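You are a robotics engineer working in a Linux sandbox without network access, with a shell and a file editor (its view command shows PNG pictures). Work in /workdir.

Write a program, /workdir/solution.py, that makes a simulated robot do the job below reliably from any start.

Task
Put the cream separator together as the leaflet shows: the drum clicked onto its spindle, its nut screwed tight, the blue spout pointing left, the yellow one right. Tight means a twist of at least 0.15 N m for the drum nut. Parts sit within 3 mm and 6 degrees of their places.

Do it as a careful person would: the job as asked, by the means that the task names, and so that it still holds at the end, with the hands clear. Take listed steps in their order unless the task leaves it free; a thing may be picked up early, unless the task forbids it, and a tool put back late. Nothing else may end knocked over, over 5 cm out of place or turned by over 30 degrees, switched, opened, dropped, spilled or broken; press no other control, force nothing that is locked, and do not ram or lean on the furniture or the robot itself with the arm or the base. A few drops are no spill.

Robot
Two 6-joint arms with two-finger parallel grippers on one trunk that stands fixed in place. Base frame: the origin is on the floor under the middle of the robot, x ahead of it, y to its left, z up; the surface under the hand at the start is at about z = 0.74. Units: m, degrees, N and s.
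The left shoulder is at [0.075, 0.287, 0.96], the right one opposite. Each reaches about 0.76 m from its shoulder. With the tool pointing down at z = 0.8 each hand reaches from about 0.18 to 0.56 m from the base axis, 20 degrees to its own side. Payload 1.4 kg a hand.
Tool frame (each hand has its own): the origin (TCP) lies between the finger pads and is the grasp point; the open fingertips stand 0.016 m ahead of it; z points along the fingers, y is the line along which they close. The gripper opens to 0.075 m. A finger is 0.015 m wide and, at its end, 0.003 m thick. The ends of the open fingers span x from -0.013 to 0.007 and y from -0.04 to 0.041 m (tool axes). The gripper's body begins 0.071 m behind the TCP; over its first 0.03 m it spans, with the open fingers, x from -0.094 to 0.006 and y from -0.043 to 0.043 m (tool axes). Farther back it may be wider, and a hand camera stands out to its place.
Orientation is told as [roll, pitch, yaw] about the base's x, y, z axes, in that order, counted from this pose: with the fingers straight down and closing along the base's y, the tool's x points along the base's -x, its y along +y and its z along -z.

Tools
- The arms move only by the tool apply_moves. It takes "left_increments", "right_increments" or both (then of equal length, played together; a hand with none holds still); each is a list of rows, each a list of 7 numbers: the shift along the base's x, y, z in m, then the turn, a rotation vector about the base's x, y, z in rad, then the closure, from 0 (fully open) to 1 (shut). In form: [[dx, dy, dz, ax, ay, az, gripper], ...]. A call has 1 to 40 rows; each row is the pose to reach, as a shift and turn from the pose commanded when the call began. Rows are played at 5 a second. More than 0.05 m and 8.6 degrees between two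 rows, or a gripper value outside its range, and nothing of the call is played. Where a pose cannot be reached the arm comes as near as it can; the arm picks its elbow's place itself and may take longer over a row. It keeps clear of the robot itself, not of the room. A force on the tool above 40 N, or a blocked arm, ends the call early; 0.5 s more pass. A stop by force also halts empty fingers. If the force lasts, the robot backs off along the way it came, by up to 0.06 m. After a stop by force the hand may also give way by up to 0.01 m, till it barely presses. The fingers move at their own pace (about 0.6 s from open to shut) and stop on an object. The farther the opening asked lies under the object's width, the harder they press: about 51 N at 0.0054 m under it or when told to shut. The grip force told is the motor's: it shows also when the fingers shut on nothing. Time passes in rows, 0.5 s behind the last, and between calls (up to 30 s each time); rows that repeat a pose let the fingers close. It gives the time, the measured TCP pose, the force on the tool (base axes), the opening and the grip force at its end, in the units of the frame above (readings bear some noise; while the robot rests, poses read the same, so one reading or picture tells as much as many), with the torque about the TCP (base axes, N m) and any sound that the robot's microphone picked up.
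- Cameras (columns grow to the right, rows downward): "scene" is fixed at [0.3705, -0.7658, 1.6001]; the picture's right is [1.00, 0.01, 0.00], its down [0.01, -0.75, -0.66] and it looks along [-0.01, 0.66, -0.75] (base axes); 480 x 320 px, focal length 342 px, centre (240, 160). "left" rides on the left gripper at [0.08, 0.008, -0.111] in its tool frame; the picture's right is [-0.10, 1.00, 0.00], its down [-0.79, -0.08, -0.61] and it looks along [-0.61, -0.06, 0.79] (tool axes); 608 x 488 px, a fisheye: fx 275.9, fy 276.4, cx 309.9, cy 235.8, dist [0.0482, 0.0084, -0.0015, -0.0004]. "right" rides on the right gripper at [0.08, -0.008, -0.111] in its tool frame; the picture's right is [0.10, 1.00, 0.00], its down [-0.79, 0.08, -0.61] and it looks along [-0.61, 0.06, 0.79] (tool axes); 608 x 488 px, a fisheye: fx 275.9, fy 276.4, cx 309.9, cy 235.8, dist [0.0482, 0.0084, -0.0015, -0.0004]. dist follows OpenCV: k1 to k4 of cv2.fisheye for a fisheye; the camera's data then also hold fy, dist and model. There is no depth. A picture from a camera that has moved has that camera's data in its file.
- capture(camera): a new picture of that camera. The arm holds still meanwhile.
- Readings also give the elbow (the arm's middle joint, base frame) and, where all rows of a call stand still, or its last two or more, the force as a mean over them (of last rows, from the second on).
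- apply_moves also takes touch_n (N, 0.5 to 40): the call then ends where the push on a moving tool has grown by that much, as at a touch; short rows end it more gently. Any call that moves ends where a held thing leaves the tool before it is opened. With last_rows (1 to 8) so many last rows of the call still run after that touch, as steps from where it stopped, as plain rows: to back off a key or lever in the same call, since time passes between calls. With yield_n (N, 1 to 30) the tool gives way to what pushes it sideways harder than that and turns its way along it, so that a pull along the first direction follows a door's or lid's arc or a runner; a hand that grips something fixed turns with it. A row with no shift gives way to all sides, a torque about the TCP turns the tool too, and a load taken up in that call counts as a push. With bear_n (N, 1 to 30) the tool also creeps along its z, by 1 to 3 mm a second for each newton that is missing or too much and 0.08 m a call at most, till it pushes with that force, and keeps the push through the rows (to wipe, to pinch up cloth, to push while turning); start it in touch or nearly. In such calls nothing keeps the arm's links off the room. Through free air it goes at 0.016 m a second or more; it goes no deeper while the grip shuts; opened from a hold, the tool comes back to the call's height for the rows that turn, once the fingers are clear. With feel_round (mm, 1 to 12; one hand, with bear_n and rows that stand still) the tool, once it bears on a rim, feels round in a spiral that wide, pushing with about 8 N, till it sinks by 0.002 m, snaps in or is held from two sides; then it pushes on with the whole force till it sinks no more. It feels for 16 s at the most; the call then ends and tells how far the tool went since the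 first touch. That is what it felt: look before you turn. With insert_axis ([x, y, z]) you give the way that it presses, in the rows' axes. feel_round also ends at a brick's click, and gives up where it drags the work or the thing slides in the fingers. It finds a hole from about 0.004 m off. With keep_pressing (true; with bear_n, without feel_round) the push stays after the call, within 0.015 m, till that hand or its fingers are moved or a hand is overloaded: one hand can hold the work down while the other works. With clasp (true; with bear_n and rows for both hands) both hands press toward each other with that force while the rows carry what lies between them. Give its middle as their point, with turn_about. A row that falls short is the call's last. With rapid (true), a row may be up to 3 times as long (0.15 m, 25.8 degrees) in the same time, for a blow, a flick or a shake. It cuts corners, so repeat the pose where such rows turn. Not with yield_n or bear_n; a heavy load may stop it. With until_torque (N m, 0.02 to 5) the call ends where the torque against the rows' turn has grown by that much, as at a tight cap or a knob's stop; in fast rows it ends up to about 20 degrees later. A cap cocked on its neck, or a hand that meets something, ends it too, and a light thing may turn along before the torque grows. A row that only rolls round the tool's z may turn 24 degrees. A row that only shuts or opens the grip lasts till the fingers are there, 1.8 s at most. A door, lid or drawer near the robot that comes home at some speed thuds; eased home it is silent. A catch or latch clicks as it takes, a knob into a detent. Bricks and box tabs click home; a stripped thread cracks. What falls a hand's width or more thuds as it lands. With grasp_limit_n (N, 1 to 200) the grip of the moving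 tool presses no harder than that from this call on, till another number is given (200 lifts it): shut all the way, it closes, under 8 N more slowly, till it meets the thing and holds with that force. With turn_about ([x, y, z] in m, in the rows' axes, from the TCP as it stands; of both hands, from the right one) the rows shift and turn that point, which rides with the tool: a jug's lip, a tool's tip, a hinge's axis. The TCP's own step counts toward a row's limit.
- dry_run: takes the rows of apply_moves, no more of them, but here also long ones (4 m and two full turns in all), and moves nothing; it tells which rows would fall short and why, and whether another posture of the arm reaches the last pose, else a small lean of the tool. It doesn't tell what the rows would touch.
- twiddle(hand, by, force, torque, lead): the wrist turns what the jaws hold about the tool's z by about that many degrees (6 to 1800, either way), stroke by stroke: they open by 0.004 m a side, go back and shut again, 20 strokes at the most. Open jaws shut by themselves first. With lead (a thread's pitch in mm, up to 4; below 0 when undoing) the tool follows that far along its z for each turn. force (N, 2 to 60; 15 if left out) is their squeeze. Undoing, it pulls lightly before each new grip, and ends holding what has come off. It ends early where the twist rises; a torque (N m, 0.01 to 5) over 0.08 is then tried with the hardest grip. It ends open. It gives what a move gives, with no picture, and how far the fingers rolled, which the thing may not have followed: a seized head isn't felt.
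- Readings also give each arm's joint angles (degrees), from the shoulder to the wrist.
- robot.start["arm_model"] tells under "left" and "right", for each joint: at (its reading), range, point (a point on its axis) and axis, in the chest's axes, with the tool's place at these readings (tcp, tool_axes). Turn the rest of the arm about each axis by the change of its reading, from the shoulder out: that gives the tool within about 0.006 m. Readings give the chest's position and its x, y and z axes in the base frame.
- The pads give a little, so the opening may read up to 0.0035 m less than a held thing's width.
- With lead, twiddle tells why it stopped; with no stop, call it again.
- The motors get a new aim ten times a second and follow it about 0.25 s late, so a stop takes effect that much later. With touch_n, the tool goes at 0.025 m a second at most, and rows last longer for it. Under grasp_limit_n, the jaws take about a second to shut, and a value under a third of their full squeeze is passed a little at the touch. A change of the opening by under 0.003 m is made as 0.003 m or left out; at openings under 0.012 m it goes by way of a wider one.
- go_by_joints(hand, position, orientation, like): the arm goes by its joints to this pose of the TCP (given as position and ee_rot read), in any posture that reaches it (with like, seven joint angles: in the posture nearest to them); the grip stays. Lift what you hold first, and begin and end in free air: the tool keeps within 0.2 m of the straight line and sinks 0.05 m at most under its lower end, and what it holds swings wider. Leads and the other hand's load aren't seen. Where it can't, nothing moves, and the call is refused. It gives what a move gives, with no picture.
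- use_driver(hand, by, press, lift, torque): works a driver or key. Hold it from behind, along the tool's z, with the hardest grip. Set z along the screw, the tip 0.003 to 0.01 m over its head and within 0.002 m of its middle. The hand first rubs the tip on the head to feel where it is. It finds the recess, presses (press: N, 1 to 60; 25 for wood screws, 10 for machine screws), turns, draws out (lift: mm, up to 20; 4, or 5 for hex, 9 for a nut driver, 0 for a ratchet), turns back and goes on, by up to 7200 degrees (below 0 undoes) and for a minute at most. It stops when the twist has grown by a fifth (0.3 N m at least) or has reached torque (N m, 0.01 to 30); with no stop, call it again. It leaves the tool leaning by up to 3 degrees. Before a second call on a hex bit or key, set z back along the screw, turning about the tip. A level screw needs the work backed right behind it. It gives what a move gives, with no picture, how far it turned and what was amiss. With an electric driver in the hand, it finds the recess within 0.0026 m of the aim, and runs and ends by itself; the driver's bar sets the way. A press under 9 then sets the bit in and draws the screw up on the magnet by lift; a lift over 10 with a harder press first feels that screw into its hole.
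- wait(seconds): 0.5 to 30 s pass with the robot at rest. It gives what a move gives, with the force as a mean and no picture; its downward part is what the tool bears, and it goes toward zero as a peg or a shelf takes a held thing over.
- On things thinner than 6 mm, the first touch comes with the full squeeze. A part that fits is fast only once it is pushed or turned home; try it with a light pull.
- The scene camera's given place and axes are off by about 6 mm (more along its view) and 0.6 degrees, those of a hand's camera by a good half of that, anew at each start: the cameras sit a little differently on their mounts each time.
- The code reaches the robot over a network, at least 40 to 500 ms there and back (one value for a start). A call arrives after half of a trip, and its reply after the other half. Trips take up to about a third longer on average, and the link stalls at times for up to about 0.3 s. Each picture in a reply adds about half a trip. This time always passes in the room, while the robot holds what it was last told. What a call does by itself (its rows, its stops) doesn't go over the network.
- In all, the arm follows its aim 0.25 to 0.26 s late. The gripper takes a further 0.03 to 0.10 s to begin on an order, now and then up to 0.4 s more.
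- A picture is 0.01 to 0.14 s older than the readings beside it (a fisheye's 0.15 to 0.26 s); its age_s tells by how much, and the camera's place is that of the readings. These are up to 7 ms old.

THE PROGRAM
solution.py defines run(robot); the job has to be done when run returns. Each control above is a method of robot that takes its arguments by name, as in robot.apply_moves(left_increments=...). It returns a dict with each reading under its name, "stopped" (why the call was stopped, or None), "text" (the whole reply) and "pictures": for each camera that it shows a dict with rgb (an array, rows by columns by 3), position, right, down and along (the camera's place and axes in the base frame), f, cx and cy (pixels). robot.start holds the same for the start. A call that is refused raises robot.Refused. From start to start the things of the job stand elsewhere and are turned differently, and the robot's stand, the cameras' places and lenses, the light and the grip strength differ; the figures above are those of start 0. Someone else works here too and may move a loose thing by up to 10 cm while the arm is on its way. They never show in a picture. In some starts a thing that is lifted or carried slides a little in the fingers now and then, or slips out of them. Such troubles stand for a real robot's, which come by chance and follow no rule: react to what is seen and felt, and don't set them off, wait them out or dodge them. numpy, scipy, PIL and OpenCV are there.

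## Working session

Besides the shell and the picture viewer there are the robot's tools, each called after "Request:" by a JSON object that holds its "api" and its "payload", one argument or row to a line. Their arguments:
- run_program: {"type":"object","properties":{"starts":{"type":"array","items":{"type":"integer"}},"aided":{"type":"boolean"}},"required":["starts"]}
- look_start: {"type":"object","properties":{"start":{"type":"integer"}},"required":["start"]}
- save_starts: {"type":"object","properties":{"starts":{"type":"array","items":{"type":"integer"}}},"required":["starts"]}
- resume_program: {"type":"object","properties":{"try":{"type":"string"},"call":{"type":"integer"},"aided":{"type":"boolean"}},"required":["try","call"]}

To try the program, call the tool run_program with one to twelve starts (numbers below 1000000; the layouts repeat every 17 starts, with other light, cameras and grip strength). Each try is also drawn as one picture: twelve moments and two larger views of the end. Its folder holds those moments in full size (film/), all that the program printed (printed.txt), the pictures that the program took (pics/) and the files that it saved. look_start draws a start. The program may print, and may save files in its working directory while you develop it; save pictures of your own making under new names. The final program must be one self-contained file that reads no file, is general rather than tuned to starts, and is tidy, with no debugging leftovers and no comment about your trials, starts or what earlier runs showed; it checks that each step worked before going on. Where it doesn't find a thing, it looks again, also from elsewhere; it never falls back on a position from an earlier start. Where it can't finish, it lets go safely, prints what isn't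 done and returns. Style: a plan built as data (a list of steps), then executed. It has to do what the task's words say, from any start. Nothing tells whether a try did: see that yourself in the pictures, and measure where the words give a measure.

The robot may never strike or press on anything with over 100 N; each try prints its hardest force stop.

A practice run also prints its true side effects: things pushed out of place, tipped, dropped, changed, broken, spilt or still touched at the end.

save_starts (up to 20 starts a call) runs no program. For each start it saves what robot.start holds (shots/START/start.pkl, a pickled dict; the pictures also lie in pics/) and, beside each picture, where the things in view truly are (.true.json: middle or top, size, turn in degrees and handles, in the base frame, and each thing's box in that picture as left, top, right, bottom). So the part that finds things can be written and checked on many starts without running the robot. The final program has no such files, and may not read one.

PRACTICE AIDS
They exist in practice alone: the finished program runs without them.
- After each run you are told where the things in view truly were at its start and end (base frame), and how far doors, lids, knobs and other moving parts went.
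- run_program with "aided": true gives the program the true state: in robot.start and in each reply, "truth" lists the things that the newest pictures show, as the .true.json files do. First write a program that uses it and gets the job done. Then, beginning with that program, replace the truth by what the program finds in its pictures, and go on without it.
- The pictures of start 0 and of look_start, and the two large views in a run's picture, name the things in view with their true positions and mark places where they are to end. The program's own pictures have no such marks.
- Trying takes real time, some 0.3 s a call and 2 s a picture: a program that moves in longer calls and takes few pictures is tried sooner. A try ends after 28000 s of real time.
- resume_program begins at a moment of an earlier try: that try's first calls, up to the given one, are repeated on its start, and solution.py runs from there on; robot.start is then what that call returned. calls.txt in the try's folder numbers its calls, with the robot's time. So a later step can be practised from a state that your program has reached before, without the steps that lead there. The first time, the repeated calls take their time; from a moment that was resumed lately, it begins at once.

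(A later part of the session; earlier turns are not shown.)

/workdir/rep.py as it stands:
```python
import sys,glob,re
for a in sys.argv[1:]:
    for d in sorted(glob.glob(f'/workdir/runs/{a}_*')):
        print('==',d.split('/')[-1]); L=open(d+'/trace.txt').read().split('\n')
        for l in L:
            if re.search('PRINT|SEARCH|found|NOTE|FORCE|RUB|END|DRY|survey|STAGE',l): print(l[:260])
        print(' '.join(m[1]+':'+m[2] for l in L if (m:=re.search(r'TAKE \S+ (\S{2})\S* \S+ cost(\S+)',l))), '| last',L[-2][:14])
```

Request:
{"api": "run_program", "payload": {
  "starts": [49,50,51,52,53,54,55,56,57,58,59,60],
  "aided": true
}}

```text
start 49: the program ran to its end; ended at 1504 s after 706 calls; force stops 0; side effects: none; picture: runs/058_start49/film.png
truly, at the start (base frame, m): cone disc middle [0.265, -0.272, 0.771], turned -65.0 degrees; cone disc middle [0.302, -0.352, 0.771], turned -65.0 degrees; cone disc middle [0.339, -0.432, 0.771], turned -65.0 degrees; cone disc middle [0.345, -0.235, 0.771], turned -65.0 degrees; cone disc middle [0.382, -0.315, 0.771], turned -65.0 degrees; cone disc middle [0.419, -0.395, 0.771], turned -65.0 degrees; top disc middle [0.425, -0.198, 0.777], turned -65.0 degrees; drum hood middle [0.547, 0.173, 0.769], turned 23.0 degrees; skim spout middle [0.262, 0.301, 0.765], turned 88.0 degrees; cream spout middle [0.43, 0.269, 0.765], turned 92.0 degrees; float chamber middle [0.382, 0.494, 0.758], turned 1.0 degrees; milk float middle [0.326, 0.094, 0.748], turned 31.0 degrees; milk tank middle [0.743, 0.256, 0.79], turned 124.0 degrees; tank stopper middle [0.499, -0.358, 0.813], turned -65.0 degrees; drum bottom middle [0.268, -0.078, 0.762], turned 168.0 degrees; drum nut middle [0.525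, 0.073, 0.746], turned -171.0 degrees
truly, at the end (base frame, m): skim spout middle [0.404, 0.068, 0.852], turned 90.0 degrees; cream spout middle [0.405, -0.009, 0.896], turned -90.0 degrees; float chamber middle [0.405, 0.03, 0.933], turned -69.0 degrees; milk tank middle [0.404, 0.03, 0.995], turned 97.0 degrees; tank stopper middle [0.405, 0.031, 1.015], turned -15.0 degrees; drying board middle [0.382, -0.315, 0.762], turned -65.0 degrees
cone disc: the cone disc does not sit right
milk tank: the left arm was stopped: stopped in row 10 (left hand): the held thing left the tool; the commanded pose is now the measured one

start 50: the program ran to its end; ended at 1571 s after 706 calls; force stops 0; side effects: none; picture: runs/058_start50/film.png
truly, at the start (base frame, m): cone disc middle [0.253, -0.129, 0.771], turned -76.0 degrees; cone disc middle [0.274, -0.214, 0.771], turned -76.0 degrees; cone disc middle [0.296, -0.299, 0.771], turned -76.0 degrees; cone disc middle [0.338, -0.107, 0.771], turned -76.0 degrees; cone disc middle [0.36, -0.192, 0.771], turned -76.0 degrees; cone disc middle [0.381, -0.278, 0.771], turned -76.0 degrees; top disc middle [0.423, -0.085, 0.777], turned -76.0 degrees; drum hood middle [0.278, 0.196, 0.769], turned 149.0 degrees; skim spout middle [0.268, 0.397, 0.765], turned 87.0 degrees; cream spout middle [0.422, 0.374, 0.765], turned 89.0 degrees; float chamber middle [0.37, 0.581, 0.758], turned 166.0 degrees; milk float middle [0.305, 0.032, 0.748], turned -87.0 degrees; milk tank middle [0.603, 0.385, 0.79], turned -176.0 degrees; tank stopper middle [0.467, -0.256, 0.813], turned -76.0 degrees; drum bottom middle [0.487, 0.025, 0.762], turned -88.0 degrees; drum nut middle [0.639, -0.049, 0.746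], turned 120.0 degrees
truly, at the end (base frame, m): skim spout middle [0.405, 0.169, 0.852], turned 90.0 degrees; cream spout middle [0.404, 0.091, 0.896], turned -90.0 degrees; float chamber middle [0.405, 0.131, 0.933], turned 90.0 degrees; milk tank middle [0.404, 0.131, 0.995], turned 147.0 degrees; tank stopper middle [0.405, 0.132, 1.015], turned -33.0 degrees
drum bottom: the right arm was stopped: stopped in row 6 (right hand): the held thing left the tool; the commanded pose is now the measured one

start 51: the program ran to its end; ended at 1353 s after 624 calls; force stops 0; side effects: none; picture: runs/058_start51/film.png
truly, at the start (base frame, m): cone disc middle [0.255, -0.142, 0.771], turned -91.0 degrees; cone disc middle [0.253, -0.23, 0.771], turned -91.0 degrees; cone disc middle [0.252, -0.318, 0.771], turned -91.0 degrees; cone disc middle [0.343, -0.144, 0.771], turned -91.0 degrees; cone disc middle [0.341, -0.232, 0.771], turned -91.0 degrees; cone disc middle [0.34, -0.32, 0.771], turned -91.0 degrees; top disc middle [0.431, -0.145, 0.777], turned -91.0 degrees; drum hood middle [0.281, 0.127, 0.769], turned 82.0 degrees; skim spout middle [0.282, 0.287, 0.765], turned 91.0 degrees; cream spout middle [0.423, 0.311, 0.765], turned 93.0 degrees; float chamber middle [0.503, 0.524, 0.758], turned 24.0 degrees; milk float middle [0.524, 0.069, 0.748], turned -125.0 degrees; milk tank middle [0.603, 0.228, 0.79], turned -100.0 degrees; tank stopper middle [0.428, -0.321, 0.813], turned -91.0 degrees; drum bottom middle [0.3, -0.002, 0.762], turned -9.0 degrees; drum nut middle [0.512, -0.134, 0.746], turned -156.0 degrees
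truly, at the end (base frame, m): skim spout middle [0.405, 0.119, 0.852], turned 90.0 degrees; cream spout middle [0.405, 0.042, 0.896], turned -89.0 degrees; float chamber middle [0.404, 0.08, 0.933], turned -27.0 degrees; milk tank middle [0.404, 0.08, 0.995], turned -121.0 degrees; tank stopper middle [0.404, 0.08, 1.015], turned -61.0 degrees; drying board middle [0.341, -0.232, 0.762], turned -91.0 degrees

start 52: the program ran to its end; ended at 1524 s after 638 calls; force stops 0; side effects: none; picture: runs/058_start52/film.png
truly, at the start (base frame, m): cone disc middle [0.374, -0.136, 0.771], turned -92.0 degrees; cone disc middle [0.371, -0.224, 0.771], turned -92.0 degrees; cone disc middle [0.368, -0.312, 0.771], turned -92.0 degrees; cone disc middle [0.462, -0.139, 0.771], turned -92.0 degrees; cone disc middle [0.459, -0.227, 0.771], turned -92.0 degrees; cone disc middle [0.456, -0.315, 0.771], turned -92.0 degrees; top disc middle [0.55, -0.142, 0.777], turned -92.0 degrees; drum hood middle [0.33, 0.14, 0.769], turned -90.0 degrees; skim spout middle [0.335, 0.297, 0.765], turned 90.0 degrees; cream spout middle [0.48, 0.289, 0.765], turned 90.0 degrees; float chamber middle [0.481, 0.475, 0.758], turned -89.0 degrees; milk float middle [0.347, 0.063, 0.748], turned 90.0 degrees; milk tank middle [0.668, 0.198, 0.79], turned -32.0 degrees; tank stopper middle [0.544, -0.318, 0.813], turned -92.0 degrees; drum bottom middle [0.331, -0.028, 0.784], turned -92.0 degrees; drum nut middle [0.575, 0.003, 0.746], turned -129.0 degrees
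truly, at the end (base frame, m): skim spout middle [0.456, 0.119, 0.852], turned 90.0 degrees; cream spout middle [0.456, 0.04, 0.896], turned -90.0 degrees; float chamber middle [0.455, 0.08, 0.933], turned -139.0 degrees; milk tank middle [0.456, 0.079, 0.995], turned -27.0 degrees; tank stopper middle [0.455, 0.079, 1.015], turned -51.0 degrees

start 53: the program ran to its end; ended at 1387 s after 636 calls; force stops 0; side effects: none; picture: runs/058_start53/film.png
truly, at the start (base frame, m): cone disc middle [0.23, -0.248, 0.771], turned -78.0 degrees; cone disc middle [0.249, -0.334, 0.771], turned -78.0 degrees; cone disc middle [0.268, -0.42, 0.771], turned -78.0 degrees; cone disc middle [0.316, -0.229, 0.771], turned -78.0 degrees; cone disc middle [0.335, -0.315, 0.771], turned -78.0 degrees; cone disc middle [0.354, -0.401, 0.771], turned -78.0 degrees; top disc middle [0.402, -0.21, 0.777], turned -78.0 degrees; drum hood middle [0.455, -0.019, 0.769], turned -156.0 degrees; skim spout middle [0.234, 0.207, 0.765], turned 89.0 degrees; cream spout middle [0.397, 0.27, 0.765], turned 92.0 degrees; float chamber middle [0.41, 0.458, 0.758], turned 168.0 degrees; milk float middle [0.191, -0.004, 0.748], turned -85.0 degrees; milk tank middle [0.625, 0.27, 0.79], turned 131.0 degrees; tank stopper middle [0.44, -0.382, 0.813], turned -78.0 degrees; drum bottom middle [0.215, -0.091, 0.784], turned -90.0 degrees; drum nut middle [0.488, -0.128, 0.746], turned -175.0 degrees
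truly, at the end (base frame, m): skim spout middle [0.355, 0.069, 0.852], turned 90.0 degrees; cream spout middle [0.355, -0.009, 0.896], turned -90.0 degrees; float chamber middle [0.355, 0.031, 0.933], turned 96.0 degrees; milk tank middle [0.355, 0.031, 0.995], turned 71.0 degrees; tank stopper middle [0.355, 0.031, 1.015], turned -20.0 degrees; drying board middle [0.335, -0.315, 0.762], turned -78.0 degrees
milk float: the milk float is not where it was
skim spout: the skim spout is not where it was

start 54: the program ran to its end; ended at 1423 s after 685 calls; force stops 0; side effects: none; picture: runs/058_start54/film.png
truly, at the start (base frame, m): cone disc middle [0.287, -0.182, 0.771], turned -90.0 degrees; cone disc middle [0.287, -0.27, 0.771], turned -90.0 degrees; cone disc middle [0.287, -0.358, 0.771], turned -90.0 degrees; cone disc middle [0.375, -0.182, 0.771], turned -90.0 degrees; cone disc middle [0.375, -0.27, 0.771], turned -90.0 degrees; cone disc middle [0.375, -0.358, 0.771], turned -90.0 degrees; top disc middle [0.463, -0.182, 0.777], turned -90.0 degrees; drum hood middle [0.626, 0.1, 0.769], turned 57.0 degrees; skim spout middle [0.269, 0.261, 0.765], turned 85.0 degrees; cream spout middle [0.455, 0.169, 0.765], turned -83.0 degrees; float chamber middle [0.321, 0.521, 0.758], turned -83.0 degrees; milk float middle [0.272, 0.07, 0.748], turned -168.0 degrees; milk tank middle [0.586, 0.412, 0.79], turned 75.0 degrees; tank stopper middle [0.463, -0.358, 0.813], turned -90.0 degrees; drum bottom middle [0.467, -0.1, 0.762], turned -57.0 degrees; drum nut middle [0.551, -0.268, 0.746], turned -148.0 degrees
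truly, at the end (base frame, m): skim spout middle [0.405, 0.068, 0.852], turned 90.0 degrees; cream spout middle [0.407, -0.009, 0.896], turned -88.0 degrees; float chamber middle [0.405, 0.029, 0.933], turned -161.0 degrees; milk tank middle [0.405, 0.029, 0.995], turned 28.0 degrees; tank stopper middle [0.405, 0.029, 1.015], turned -39.0 degrees; drying board middle [0.375, -0.27, 0.762], turned -90.0 degrees
drum nut: the drum nut is not where it was

start 55: the program ran to its end; ended at 1403 s after 650 calls; force stops 0; side effects: none; picture: runs/058_start55/film.png
truly, at the start (base frame, m): cone disc middle [0.28, -0.207, 0.771], turned -87.0 degrees; cone disc middle [0.284, -0.295, 0.771], turned -87.0 degrees; cone disc middle [0.288, -0.383, 0.771], turned -87.0 degrees; cone disc middle [0.368, -0.203, 0.771], turned -87.0 degrees; cone disc middle [0.372, -0.291, 0.771], turned -87.0 degrees; cone disc middle [0.376, -0.379, 0.771], turned -87.0 degrees; top disc middle [0.456, -0.199, 0.777], turned -87.0 degrees; drum hood middle [0.307, 0.133, 0.769], turned -143.0 degrees; skim spout middle [0.277, 0.325, 0.765], turned 88.0 degrees; cream spout middle [0.451, 0.234, 0.765], turned -100.0 degrees; float chamber middle [0.439, 0.422, 0.758], turned 80.0 degrees; milk float middle [0.515, 0.061, 0.748], turned 149.0 degrees; milk tank middle [0.68, 0.254, 0.79], turned 67.0 degrees; tank stopper middle [0.464, -0.375, 0.813], turned -87.0 degrees; drum bottom middle [0.291, 0.038, 0.762], turned 91.0 degrees; drum nut middle [0.448, -0.092, 0.746], turned -177.0 degrees
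truly, at the end (base frame, m): skim spout middle [0.405, 0.068, 0.852], turned 90.0 degrees; cream spout middle [0.405, -0.009, 0.896], turned -90.0 degrees; float chamber middle [0.405, 0.03, 0.933], turned 28.0 degrees; milk tank middle [0.406, 0.031, 0.995], turned 21.0 degrees; tank stopper middle [0.405, 0.031, 1.015], turned -37.0 degrees; drying board middle [0.372, -0.291, 0.762], turned -87.0 degrees

start 56: the program ran to its end; ended at 1373 s after 610 calls; force stops 0; side effects: none; picture: runs/058_start56/film.png
truly, at the start (base frame, m): cone disc middle [0.298, -0.256, 0.771], turned -93.0 degrees; cone disc middle [0.293, -0.343, 0.771], turned -93.0 degrees; cone disc middle [0.289, -0.431, 0.771], turned -93.0 degrees; cone disc middle [0.386, -0.26, 0.771], turned -93.0 degrees; cone disc middle [0.381, -0.348, 0.771], turned -93.0 degrees; cone disc middle [0.377, -0.436, 0.771], turned -93.0 degrees; top disc middle [0.473, -0.264, 0.777], turned -93.0 degrees; drum hood middle [0.492, -0.129, 0.769], turned -165.0 degrees; skim spout middle [0.286, 0.24, 0.765], turned 78.0 degrees; cream spout middle [0.461, 0.233, 0.765], turned 104.0 degrees; float chamber middle [0.379, 0.463, 0.758], turned -166.0 degrees; milk float middle [0.293, -0.122, 0.748], turned -49.0 degrees; milk tank middle [0.671, 0.135, 0.79], turned 154.0 degrees; tank stopper middle [0.465, -0.44, 0.813], turned -93.0 degrees; drum bottom middle [0.319, 0.073, 0.762], turned 2.0 degrees; drum nut middle [0.403, -0.147, 0.746], turned 95.0 degrees
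truly, at the end (base frame, m): skim spout middle [0.405, 0.019, 0.852], turned 89.0 degrees; cream spout middle [0.405, -0.058, 0.896], turned -91.0 degrees; float chamber middle [0.405, -0.019, 0.933], turned 121.0 degrees; milk tank middle [0.404, -0.02, 0.995], turned 118.0 degrees; tank stopper middle [0.405, -0.019, 1.015], turned -31.0 degrees; drying board middle [0.381, -0.348, 0.762], turned -93.0 degrees
drum hood: the right arm was stopped: stopped in row 8 (right hand): the held thing left the tool; the commanded pose is now the measured one

start 57: the program ran to its end; ended at 1341 s after 641 calls; force stops 0; side effects: none; picture: runs/058_start57/film.png
truly, at the start (base frame, m): cone disc middle [0.328, -0.198, 0.771], turned -100.0 degrees; cone disc middle [0.313, -0.285, 0.771], turned -100.0 degrees; cone disc middle [0.297, -0.371, 0.771], turned -100.0 degrees; cone disc middle [0.414, -0.213, 0.771], turned -100.0 degrees; cone disc middle [0.399, -0.3, 0.771], turned -100.0 degrees; cone disc middle [0.384, -0.387, 0.771], turned -100.0 degrees; top disc middle [0.501, -0.229, 0.777], turned -100.0 degrees; drum hood middle [0.266, 0.139, 0.769], turned -64.0 degrees; skim spout middle [0.283, 0.427, 0.765], turned 80.0 degrees; cream spout middle [0.464, 0.209, 0.765], turned 105.0 degrees; float chamber middle [0.566, 0.42, 0.758], turned -70.0 degrees; milk float middle [0.304, 0.041, 0.748], turned 17.0 degrees; milk tank middle [0.662, 0.092, 0.79], turned -86.0 degrees; tank stopper middle [0.471, -0.402, 0.813], turned -100.0 degrees; drum bottom middle [0.321, -0.077, 0.784], turned -71.0 degrees; drum nut middle [0.527, 0.053, 0.746], turned -11.0 degrees
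truly, at the end (base frame, m): skim spout middle [0.405, 0.069, 0.852], turned 90.0 degrees; cream spout middle [0.407, -0.008, 0.896], turned -89.0 degrees; float chamber middle [0.404, 0.03, 0.933], turned -111.0 degrees; milk tank middle [0.405, 0.031, 0.995], turned -88.0 degrees; tank stopper middle [0.405, 0.03, 1.015], turned -49.0 degrees; drying board middle [0.399, -0.3, 0.762], turned -100.0 degrees
drum bottom: the drum bottom is not where it was

start 58: the program ran to its end; ended at 1329 s after 633 calls; force stops 0; side effects: none; picture: runs/058_start58/film.png
truly, at the start (base frame, m): cone disc middle [0.213, -0.161, 0.771], turned -92.0 degrees; cone disc middle [0.21, -0.248, 0.771], turned -92.0 degrees; cone disc middle [0.207, -0.336, 0.771], turned -92.0 degrees; cone disc middle [0.301, -0.164, 0.771], turned -92.0 degrees; cone disc middle [0.298, -0.252, 0.771], turned -92.0 degrees; cone disc middle [0.295, -0.34, 0.771], turned -92.0 degrees; top disc middle [0.389, -0.167, 0.777], turned -92.0 degrees; drum hood middle [0.44, -0.052, 0.769], turned -151.0 degrees; skim spout middle [0.236, 0.412, 0.765], turned 93.0 degrees; cream spout middle [0.383, 0.293, 0.765], turned 100.0 degrees; float chamber middle [0.466, 0.478, 0.758], turned -86.0 degrees; milk float middle [0.231, 0.145, 0.748], turned 93.0 degrees; milk tank middle [0.604, 0.292, 0.79], turned -68.0 degrees; tank stopper middle [0.383, -0.343, 0.813], turned -92.0 degrees; drum bottom middle [0.32, -0.02, 0.762], turned -39.0 degrees; drum nut middle [0.495, -0.182, 0.746], turned -153.0 degrees
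truly, at the end (base frame, m): skim spout middle [0.355, 0.119, 0.852], turned 89.0 degrees; cream spout middle [0.353, 0.042, 0.896], turned -91.0 degrees; float chamber middle [0.354, 0.08, 0.933], turned -155.0 degrees; milk tank middle [0.355, 0.08, 0.995], turned -106.0 degrees; tank stopper middle [0.355, 0.08, 1.015], turned -52.0 degrees; drying board middle [0.298, -0.252, 0.762], turned -92.0 degrees

start 59: the program ran to its end; ended at 1260 s after 638 calls; force stops 0; side effects: none; picture: runs/058_start59/film.png
truly, at the start (base frame, m): cone disc middle [0.397, -0.216, 0.771], turned -85.0 degrees; cone disc middle [0.405, -0.304, 0.771], turned -85.0 degrees; cone disc middle [0.414, -0.392, 0.771], turned -85.0 degrees; cone disc middle [0.485, -0.208, 0.771], turned -85.0 degrees; cone disc middle [0.493, -0.296, 0.771], turned -85.0 degrees; cone disc middle [0.501, -0.383, 0.771], turned -85.0 degrees; top disc middle [0.572, -0.2, 0.777], turned -85.0 degrees; drum hood middle [0.394, 0.039, 0.769], turned 41.0 degrees; skim spout middle [0.384, 0.247, 0.765], turned 86.0 degrees; cream spout middle [0.526, 0.143, 0.765], turned -91.0 degrees; float chamber middle [0.486, 0.47, 0.758], turned -17.0 degrees; milk float middle [0.406, -0.065, 0.748], turned 93.0 degrees; milk tank middle [0.708, 0.257, 0.79], turned -91.0 degrees; tank stopper middle [0.589, -0.375, 0.813], turned -85.0 degrees; drum bottom middle [0.649, -0.057, 0.762], turned -19.0 degrees; drum nut middle [0.676, -0.255, 0.746], turned 36.0 degrees
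truly, at the end (base frame, m): skim spout middle [0.505, 0.018, 0.852], turned 89.0 degrees; cream spout middle [0.507, -0.058, 0.896], turned -88.0 degrees; float chamber middle [0.505, -0.021, 0.933], turned -90.0 degrees; milk tank middle [0.506, -0.021, 0.995], turned -124.0 degrees; tank stopper middle [0.506, -0.021, 1.015], turned -44.0 degrees; drying board middle [0.493, -0.296, 0.762], turned -85.0 degrees

start 60: the program ran to its end; ended at 1364 s after 644 calls; force stops 0; side effects: none; picture: runs/058_start60/film.png
truly, at the start (base frame, m): cone disc middle [0.232, -0.249, 0.771], turned -91.0 degrees; cone disc middle [0.23, -0.337, 0.771], turned -91.0 degrees; cone disc middle [0.229, -0.425, 0.771], turned -91.0 degrees; cone disc middle [0.32, -0.25, 0.771], turned -91.0 degrees; cone disc middle [0.318, -0.338, 0.771], turned -91.0 degrees; cone disc middle [0.317, -0.426, 0.771], turned -91.0 degrees; top disc middle [0.408, -0.251, 0.777], turned -91.0 degrees; drum hood middle [0.232, 0.106, 0.769], turned -84.0 degrees; skim spout middle [0.214, 0.256, 0.765], turned 87.0 degrees; cream spout middle [0.39, 0.235, 0.765], turned 74.0 degrees; float chamber middle [0.345, 0.485, 0.758], turned -22.0 degrees; milk float middle [0.218, -0.013, 0.748], turned -11.0 degrees; milk tank middle [0.6, 0.298, 0.79], turned 23.0 degrees; tank stopper middle [0.405, -0.427, 0.813], turned -91.0 degrees; drum bottom middle [0.295, -0.143, 0.762], turned -155.0 degrees; drum nut middle [0.496, -0.214, 0.746], turned 154.0 degrees
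truly, at the end (base frame, m): skim spout middle [0.355, 0.019, 0.852], turned 90.0 degrees; cream spout middle [0.355, -0.059, 0.896], turned -90.0 degrees; float chamber middle [0.355, -0.02, 0.933], turned -84.0 degrees; milk tank middle [0.355, -0.019, 0.995], turned -27.0 degrees; tank stopper middle [0.356, -0.018, 1.015], turned -31.0 degrees; drying board middle [0.318, -0.338, 0.762], turned -91.0 degrees
```

```bash
cd /workdir && ls runs | tail -20 && python3 rep.py 058 | head -150
```

```text
058_start49
058_start50
058_start51
058_start52
058_start53
058_start54
058_start55
058_start56
058_start57
058_start58
058_start59
058_start60
sv_start10
sv_start11
sv_start12
sv_start13
sv_start14
sv_start15
sv_start16
sv_start9
== 058_start49
[41 96] survey [404.6  28.1 740. ] []
[41 96] TAKE drum bottom right cost4.4 w13.2 tilt120 h52 [258.9 -75.2 763.8] [  57.5   45.9   98.6   63.3   91.3 -100.7] STAGE
[98 249] NOTE heard: snap
[155 358] PRINT cone disc: the cone disc does not sit right
[155 358] SEARCH cone disc
[169 387]   found [  0.1  -0.9 112. ] tilt[-2.5  2.2] yaw-0
[591 1275] NOTE stopped in row 10 (left hand): the held thing left the tool; the commanded pose is now the measured one
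[592 1276] PRINT milk tank: the left arm was stopped: stopped in row 10 (left hand): the held thing left the tool; the commanded pose is now the measured one
[594 1280] SEARCH milk tank
[616 1321]   found [224.2 286.5   0.3] tilt[-0.2 -0.1] yaw0
[706 1503] END [('skim', -1, -1, 90, 0, 0.827), ('crea', 0, 0, -90, 0, 0.871), ('cham', 0, 0, -69, 0, 0.915), ('tank', -1, 0, 97, 0, 0.945), ('stop', 0, 1, -15, 2, 0.953)]
bo:4.4 bo:2.2 bo:0.3 di:0.8 di:0.3 di:0.6 di:0.3 di:0.4 di:0.2 di:0.2 di:0.2 ho:0.0 nu:0.3 sp:0.4 sp:0.6 sp:0.1 sp:0.1 ch:0.6 fl:1.2 ta:1.9 ta:0.8 st:0.5 sp:0.6 sp:0.7 | last [706 1503] END
== 058_start50
[41 99] survey [404.3 131.2 739.9] []
[52 151] NOTE stopped in row 6 (right hand): the held thing left the tool; the commanded pose is now the measured one
[53 152] PRINT drum bottom: the right arm was stopped: stopped in row 6 (right hand): the held thing left the tool; the commanded pose is now the measured one
[55 156] SEARCH drum bottom
[83 218]   found [ 217.7 -103.9   39.9] tilt[-42.4 -31.2] yaw-82
[103 267]   RUB [-0.2  0.3 91.2] tilt[ 0.  -1.2] yaw-89
[121 310] NOTE heard: snap
[357 790]   RUB [  0.5   0.8 176.4] tilt[0.6 0.3] yaw30
[358 799]   RUB [  2.2   1.6 173. ] tilt[0.6 0.3] yaw30
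[706 1570] END [('skim', 0, 0, 90, 0, 0.827), ('crea', -1, 0, -90, 0, 0.871), ('cham', 0, 1, 90, 0, 0.915), ('tank', -1, 1, 147, 0, 0.945), ('stop', 0, 2, -33, 1, 0.953)]
bo:2.5 bo:3.4 bo:0.3 di:0.7 di:0.9 di:1.0 di:0.2 di:0.5 di:0.5 di:0.3 ho:0.1 nu:1.0 sp:0.2 sp:0.4 sp:0.2 sp:0.1 ch:0.6 fl:0.5 ta:0.8 st:0.8 sp:0.5 sp:0.5 | last [706 1570] END
== 058_start51
[41 94] survey [405.1  81.5 739.9] []
[61 171]   RUB [ 1.1  0.7 96.2] tilt[-0.   0.1] yaw30
[62 179]   RUB [ 0.8  0.9 92.5] tilt[0.3 0.4] yaw30
[79 221] NOTE heard: snap
[624 1352] END [('skim', 0, 0, 90, 0, 0.827), ('crea', -1, 1, -89, 0, 0.871), ('cham', -1, 0, -27, 0, 0.915), ('tank', -1, 0, -121, 0, 0.945), ('stop', -1, 0, -61, 1, 0.953)]
bo:2.3 bo:0.3 di:0.6 di:1.0 di:1.2 di:0.3 di:0.3 di:0.3 di:0.3 ho:0.1 nu:0.5 sp:0.3 sp:0.5 sp:0.1 sp:0.1 ch:0.6 fl:1.6 ta:0.8 st:0.9 sp:0.5 sp:0.6 | last [624 1352] END
== 058_start52
[41 106] survey [454.4  82.  739.9] []
[60 181] NOTE heard: snap
[299 697]   RUB [ -0.1   1.1 173.5] tilt[0.8 0.5] yaw40
[638 1524] END [('skim', 1, 0, 90, 0, 0.827), ('crea', 1, -1, -90, 0, 0.871), ('cham', 0, 0, -139, 0, 0.915), ('tank', 1, -1, -27, 0, 0.945), ('stop', 0, -1, -51, 0, 0.953)]
bo:0.5 di:0.4 di:0.5 di:0.6 di:0.4 di:0.5 di:0.4 di:0.5 ho:0.0 nu:0.9 sp:0.2 sp:0.7 sp:0.2 sp:0.2 ch:0.6 fl:0.8 ta:1.1 st:0.9 sp:0.5 sp:0.6 | last [638 1524] END
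== 058_start53
[41 95] survey [354.2  33.2 740. ] []
[63 166] NOTE heard: snap
[294 598]   RUB [ -0.1   1.3 172.3] tilt[1.7 1.4] yaw50
[383 864] TAKE milk float left cost2.5 w56 tilt-0 h25 [189.   -1.3 765.1] [ 59.7  34.3 113.1  33.5  89.1  59.2] STAGE
[389 887] PRINT milk float: the milk float is not where it was
[390 890] SEARCH milk float
[404 924]   found [-164.7  -34.8    0.1] tilt[1.2 0.3] yaw-1
[404 924] TAKE milk float left cost3.9 w56 tilt-0 h25 [189.1  -1.5 765.1] [ 59.6  34.  113.6  32.8  88.7  58.7] STAGE
[433 998] PRINT skim spout: the skim spout is not where it was
[434 1001] SEARCH skim spout
[446 1021]   found [-118.2  211.9    0.3] tilt[ 0. -0.] yaw89
[636 1386] END [('skim', 0, 0, 90, 0, 0.827), ('crea', 0, 0, -90, 0, 0.871), ('cham', 0, 1, 96, 0, 0.915), ('tank', 0, 1, 71, 0, 0.945), ('stop', 0, 1, -20, 1, 0.953)]
bo:0.5 di:0.6 di:0.4 di:0.6 di:0.3 di:0.2 di:0.1 di:0.1 ho:0.1 nu:0.3 fl:2.5 fl:3.9 sp:0.2 sp:0.6 sp:0.4 sp:0.1 sp:0.0 ch:0.6 fl:0.5 ta:0.8 st:0.5 sp:0.6 sp:0.7 | last [636 1386] END
== 058_start54
[41 94] survey [404.5  32.7 739.9] []
[41 94] TAKE drum bottom right cost4.3 w13.2 tilt120 h52 [476.8 -94.4 765.9] [26.  57.2 68.2 47.  90.6  4.7] STAGE
[97 244] NOTE heard: snap
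[331 675] PRINT drum nut: the drum nut is not where it was
[360 740]   RUB [  1.1  -1.  172.2] tilt[ 2.1 -1.6] yaw40
[685 1423] END [('skim', 0, -1, 90, 0, 0.827), ('crea', 1, 0, -88, 0, 0.871), ('cham', 0, -1, -161, 0, 0.915), ('tank', 0, -1, 28, 0, 0.945), ('stop', 0, -1, -39, 1, 0.953)]
bo:4.3 bo:2.2 bo:0.4 di:0.5 di:0.6 di:0.6 di:0.2 di:0.2 di:0.2 di:0.2 ho:0.4 nu:0.3 nu:0.3 sp:0.3 sp:0.2 sp:0.1 sp:0.1 ch:0.6 fl:0.7 ta:0.8 st:0.5 sp:0.6 sp:0.7 | last [685 1423] END
== 058_start55
[41 97] survey [404.9  30.  740. ] []
[41 97] TAKE drum bottom left cost4.5 w13.2 tilt120 h43 [291.4  40.7 768.3] [ 41.   24.1 132.6   4.   89.1  70.2] STAGE
[83 223]   RUB [ 0.   0.3 93. ] tilt[-0.4 -0.4] yaw40
[100 261] NOTE heard: snap
[650 1403] END [('skim', 0, -1, 90, 0, 0.827), ('crea', 0, 0, -90, 0, 0.871), ('cham', 0, 0, 28, 0, 0.915), ('tank', 1, 1, 21, 0, 0.945), ('stop', 0, 1, -37, 0, 0.954)]
bo:4.5 bo:2.3 bo:0.3 di:0.5 di:0.5 di:0.3 di:0.5 di:0.2 di:0.2 di:0.2 ho:0.0 nu:0.4 sp:0.3 sp:0.2 sp:0.1 sp:0.1 ch:0.6 fl:2.0 ta:1.1 st:0.5 sp:0.6 sp:0.7 | last [650 1403] END
== 058_start56
[41 98] survey [404.3 -19.4 740. ] []
[61 176]   RUB [-0.3  1.1 92.7] tilt[ 0.4 -0.6] yaw-30
[80 222] NOTE heard: snap
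[271 587] NOTE stopped in row 8 (right hand): the held thing left the tool; the commanded pose is now the measured one
[272 588] PRINT drum hood: the right arm was stopped: stopped in row 8 (right hand): the held thing left the tool; the commanded pose is now the measured one
[274 592] SEARCH drum hood
[286 617]   found [  89.9 -106.7    0.2] tilt[ 0.  -0.1] yaw-0
[324 696]   RUB [ -0.3   1.  173. ] tilt[2.6 1.2] yaw20
[610 1373] END [('skim', -1, 0, 89, 0, 0.827), ('crea', 1, 1, -91, 0, 0.871), ('cham', 0, 1, 121, 0, 0.915), ('tank', -1, 0, 118, 0, 0.945), ('stop', 0, 1, -31, 1, 0.953)]
bo:3.1 bo:0.3 di:0.2 di:0.3 di:0.4 di:0.1 di:0.1 di:0.1 di:0.1 ho:0.0 ho:0.0 nu:0.3 sp:0.2 sp:0.8 sp:0.2 sp:0.1 ch:0.6 fl:0.4 ta:1.2 st:0.5 sp:0.6 sp:0.6 | last [610 1373] END
== 058_start57
[41 93] survey [404.8  30.4 740. ] []
[45 132] PRINT drum bottom: the drum bottom is not where it was
[46 135] SEARCH drum bottom
[60 163]   found [-132.5  -72.6    0.3] tilt[ 0.  -0.1] yaw-0
[83 210] NOTE heard: snap
[312 628]   RUB [ -0.2   0.4 176.2] tilt[ 1.1 -0.5] yaw20
[313 637]   RUB [  0.5  -0.3 172.6] tilt[ 1.3 -0.5] yaw20
[405 890] TAKE milk float right cost0.9 w56 tilt10 h21 [303.6  38.4 759.9] [ 56.1  45.1  92.6  41.   79.7 -83.8] STAGE
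[641 1340] END [('skim', 0, 0, 90, 0, 0.827), ('crea', 1, 1, -89, 0, 0.871), ('cham', -1, 0, -111, 0, 0.915), ('tank', 0, 1, -88, 0, 0.945), ('stop', 0, 0, -49, 1, 0.953)]
bo:0.5 bo:0.5 di:0.3 di:0.3 di:0.5 di:0.4 di:0.2 di:0.2 di:0.2 ho:0.2 nu:0.4 fl:0.9 sp:0.3 sp:1.2 sp:0.2 sp:0.1 ch:0.6 fl:0.5 ta:1.2 st:0.5 sp:0.6 sp:0.7 | last [641 1340] END
== 058_start58
[41 94] survey [354.6  80.8 739.9] []
[77 206] NOTE heard: snap
[633 1329] END [('skim', -1, 0, 89, 0, 0.827), ('crea', -1, 1, -91, 0, 0.871), ('cham', -1, 0, -155, 0, 0.915), ('tank', 0, 0, -106, 0, 0.945), ('stop', 0, 0, -52, 1, 0.953)]
bo:3.7 bo:0.3 di:1.0 di:1.1 di:1.1 di:0.3 di:0.4 di:0.5 di:0.2 ho:0.0 nu:0.3 sp:0.4 sp:0.6 sp:0.1 sp:0.1 ch:0.6 fl:1.7 ta:0.8 st:0.6 sp:0.5 sp:0.5 | last [633 1329] END
== 058_start59
[41 90] survey [505.1 -21.4 740. ] []
[41 90] TAKE drum bottom right cost4.9 w56 tilt150 h-7 [613.5 -86.2 784.5] [17.  62.4 59.9 22.8 73.  -7.8] STAGE
[96 227] NOTE heard: snap
[638 1260] END [('skim', -1, -1, 89, 0, 0.827), ('crea', 1, 1, -88, 0, 0.871), ('cham', 0, -1, -90, 0, 0.915), ('tank', 1, -1, -124, 0, 0.945), ('stop', 1, -1, -44, 0, 0.953)]
bo:4.9 bo:2.2 bo:1.4 di:0.4 di:0.5 di:0.4 di:0.4 di:0.4 di:0.3 di:0.4 ho:0.2 nu:0.9 sp:0.6 sp:0.5 sp:0.3 sp:0.4 ch:1.0 fl:0.9 ta:1.5 st:0.8 sp:0.6 sp:0.5 | last [638 1260] END
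== 058_start60
[41 93] survey [354.8 -23.5 740. ] []
[41 93] TAKE drum bottom right cost4.9 w56 tilt-90 h1 [ 328.8 -133.2  785.7] [ 26.7  17.1 135.6   4.5  80.7   1.7] STAGE
[103 252] NOTE heard: snap
[417 922] TAKE milk float right cost3.4 w56 tilt-20 h19 [217.9 -15.3 758.5] [62.8 56.1 81.1 63.1 91.9 -6.3] STAGE
[644 1364] END [('skim', 0, 0, 90, 0, 0.827), ('crea', 0, 0, -90, 0, 0.871), ('cham', 0, 0, -84, 0, 0.915), ('tank', 0, 1, -27, 0, 0.945), ('stop', 1, 2, -31, 2, 0.953)]
bo:4.9 bo:2.7 bo:0.3 di:0.8 di:0.9 di:0.4 di:0.7 di:0.2 di:0.2 di:0.2 ho:0.6 nu:0.3 fl:3.4 sp:1.0 sp:0.5 sp:0.1 sp:0.1 ch:0.6 fl:1.8 ta:0.8 st:0.5 sp:0.7 sp:0.6 | last [644 1364] END
```

```bash
cd /workdir && for s in 49 50 51 52 53 54 55 56 57 58 59 60; do echo "== $s"; grep -B16 "CHECKPOINT 10 " runs/058_start$s/trace.txt | grep wind | tail -3 | cut -c1-200; done; grep -n "TRUTH" runs/058_start49/trace.txt | cut -c1-400 | tail -30
```

```text
== 49
[460 1029]   wind -14 twist 0.12 T 0.13 
[462 1032]   wind -14 twist 0.51 T 0.01 
[464 1034]   wind -14 twist 0.28 T 0.0 
== 50
[490 1146]   wind -13 twist 0.22 T 0.29 
[492 1148]   wind -7 twist 0.37 T 0.12 
[498 1161]   wind -13 twist 0.32 T 0.08 
== 51
[421 964]   wind -13 twist 0.15 T 0.22 
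[427 977]   wind -13 twist 0.37 T 0.0 
[429 979]   wind -13 twist 0.32 T 0.05 
== 52
[425 1065]   wind -13 twist 0.26 T 0.33 
[427 1067]   wind -7 twist 0.29 T 0.13 
[433 1081]   wind -13 twist 0.34 T 0.05 
== 53
[376 856]   wind -14 twist 0.27 T 0.27 
[378 858]   wind -14 twist 0.31 T 0.05 
[380 860]   wind -14 twist 0.33 T -0.05 
== 54
[465 1012]   wind -14 twist 0.17 T 0.17 
[467 1015]   wind -14 twist 0.35 T 0.09 
[469 1018]   wind -14 twist 0.47 T -0.01 
== 55
[430 986]   wind -14 twist 0.26 T 0.26 
[432 988]   wind -14 twist 0.29 T 0.09 
[434 990]   wind -14 twist 0.36 T 0.05 
== 56
[395 943]   wind -14 twist 0.26 T 0.26 
[397 945]   wind -14 twist 0.52 T 0.1 
[399 948]   wind -14 twist 0.34 T -0.06 
== 57
[398 882]   wind -14 twist 0.23 T 0.23 
[400 884]   wind -14 twist 0.30 T 0.03 
[402 886]   wind -14 twist 0.43 T -0.04 
== 58
[410 907]   wind -14 twist 0.09 T 0.22 
[412 909]   wind -14 twist 0.33 T 0.13 
[418 922]   wind -14 twist 0.32 T 0.03 
== 59
[429 889]   wind -13 twist 0.22 T 0.23 
[431 891]   wind -13 twist 0.32 T 0.01 
[433 893]   wind -13 twist 0.33 T 0.04 
== 60
[410 914]   wind -14 twist 0.18 T 0.18 
[412 916]   wind -14 twist 0.40 T 0.02 
[414 918]   wind -14 twist 0.36 T 0.09 
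32:[101 254] TRUTH [('drum bottom', [0.405, 0.03, 0.873], 178.0, 0, [0.829, 0.917])]
51:[130 311] TRUTH [('cone disc', [0.405, 0.029, 0.856], 65.0, 0, [0.847, 0.865])]
97:[198 436] TRUTH [('cone disc', [0.404, 0.03, 0.856], 65.0, 0, [0.847, 0.865]), ('cone disc', [0.404, 0.03, 0.86], -34.0, 0, [0.851, 0.869])]
118:[228 494] TRUTH [('cone disc', [0.404, 0.03, 0.856], 65.0, 0, [0.847, 0.865]), ('cone disc', [0.404, 0.03, 0.863], 36.0, 0, [0.854, 0.872]), ('cone disc', [0.405, 0.03, 0.86], -34.0, 0, [0.851, 0.869])]
138:[256 549] TRUTH [('cone disc', [0.404, 0.03, 0.856], 65.0, 0, [0.847, 0.865]), ('cone disc', [0.405, 0.03, 0.867], 65.0, 0, [0.857, 0.876]), ('cone disc', [0.405, 0.03, 0.863], 36.0, 0, [0.854, 0.872]), ('cone disc', [0.405, 0.03, 0.86], -34.0, 0, [0.851, 0.869])]
156:[281 595] TRUTH [('cone disc', [0.404, 0.03, 0.856], 65.0, 0, [0.847, 0.865]), ('cone disc', [0.405, 0.03, 0.867], 65.0, 0, [0.858, 0.876]), ('cone disc', [0.405, 0.03, 0.863], 36.0, 0, [0.854, 0.872]), ('cone disc', [0.405, 0.03, 0.86], -34.0, 0, [0.851, 0.869]), ('cone disc', [0.404, 0.029, 0.87], -25.0, 0, [0.861, 0.879])]
175:[307 643] TRUTH [('cone disc', [0.404, 0.03, 0.856], 65.0, 0, [0.847, 0.865]), ('cone disc', [0.405, 0.03, 0.866], 65.0, 0, [0.857, 0.875]), ('cone disc', [0.405, 0.03, 0.863], 36.0, 0, [0.854, 0.872]), ('cone disc', [0.405, 0.03, 0.859], -34.0, 0, [0.85, 0.868]), ('cone disc', [0.405, 0.03, 0.87], -25.0, 0, [0.861, 0.879]), ('cone disc', [0.404, 0.029, 0.873], -27.0, 0, [0.864, 0.882])]
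193:[332 689] TRUTH [('top disc', [0.405, 0.03, 0.883], -34.0, 0, [0.868, 0.898])]
208:[356 738] TRUTH [('drum hood', [0.405, 0.03, 0.874], -6.0, 0, [0.845, 0.903])]
282:[467 1038] TRUTH [('drum nut', [0.405, 0.03, 0.91], 167.0, 0, [0.903, 0.916])]
284:[468 1038] TRUTH []
286:[469 1038] TRUTH []
288:[470 1038] TRUTH []
290:[471 1038] TRUTH []
308:[497 1094] TRUTH [('skim spout', [0.404, 0.068, 0.852], 90.0, 0, [0.827, 0.877])]
323:[519 1140] TRUTH [('cream spout', [0.406, -0.01, 0.896], -90.0, 0, [0.871, 0.921])]
328:[525 1147] TRUTH [('skim spout', [0.404, 0.068, 0.852], 90.0, 0, [0.827, 0.877])]
333:[533 1165] TRUTH [('cream spout', [0.406, -0.01, 0.896], -90.0, 0, [0.871, 0.921])]
348:[557 1210] TRUTH [('float chamber', [0.404, 0.03, 0.933], -69.0, 0, [0.915, 0.951])]
361:[577 1248] TRUTH [('milk float', [0.403, 0.032, 0.932], 40.0, 0, [0.924, 0.941])]
400:[648 1384] TRUTH [('milk tank', [0.404, 0.03, 0.995], 97.0, 0, [0.945, 1.045])]
420:[678 1446] TRUTH [('tank stopper', [0.405, 0.031, 1.015], -15.0, 2, [0.953, 1.076])]
425:[689 1467] TRUTH [('tank stopper', [0.405, 0.031, 1.015], -15.0, 2, [0.953, 1.076])]
430:[695 1478] TRUTH [('skim spout', [0.404, 0.068, 0.852], 90.0, 0, [0.827, 0.877])]
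435:[703 1494] TRUTH [('cream spout', [0.405, -0.009, 0.896], -90.0, 0, [0.871, 0.921])]
```

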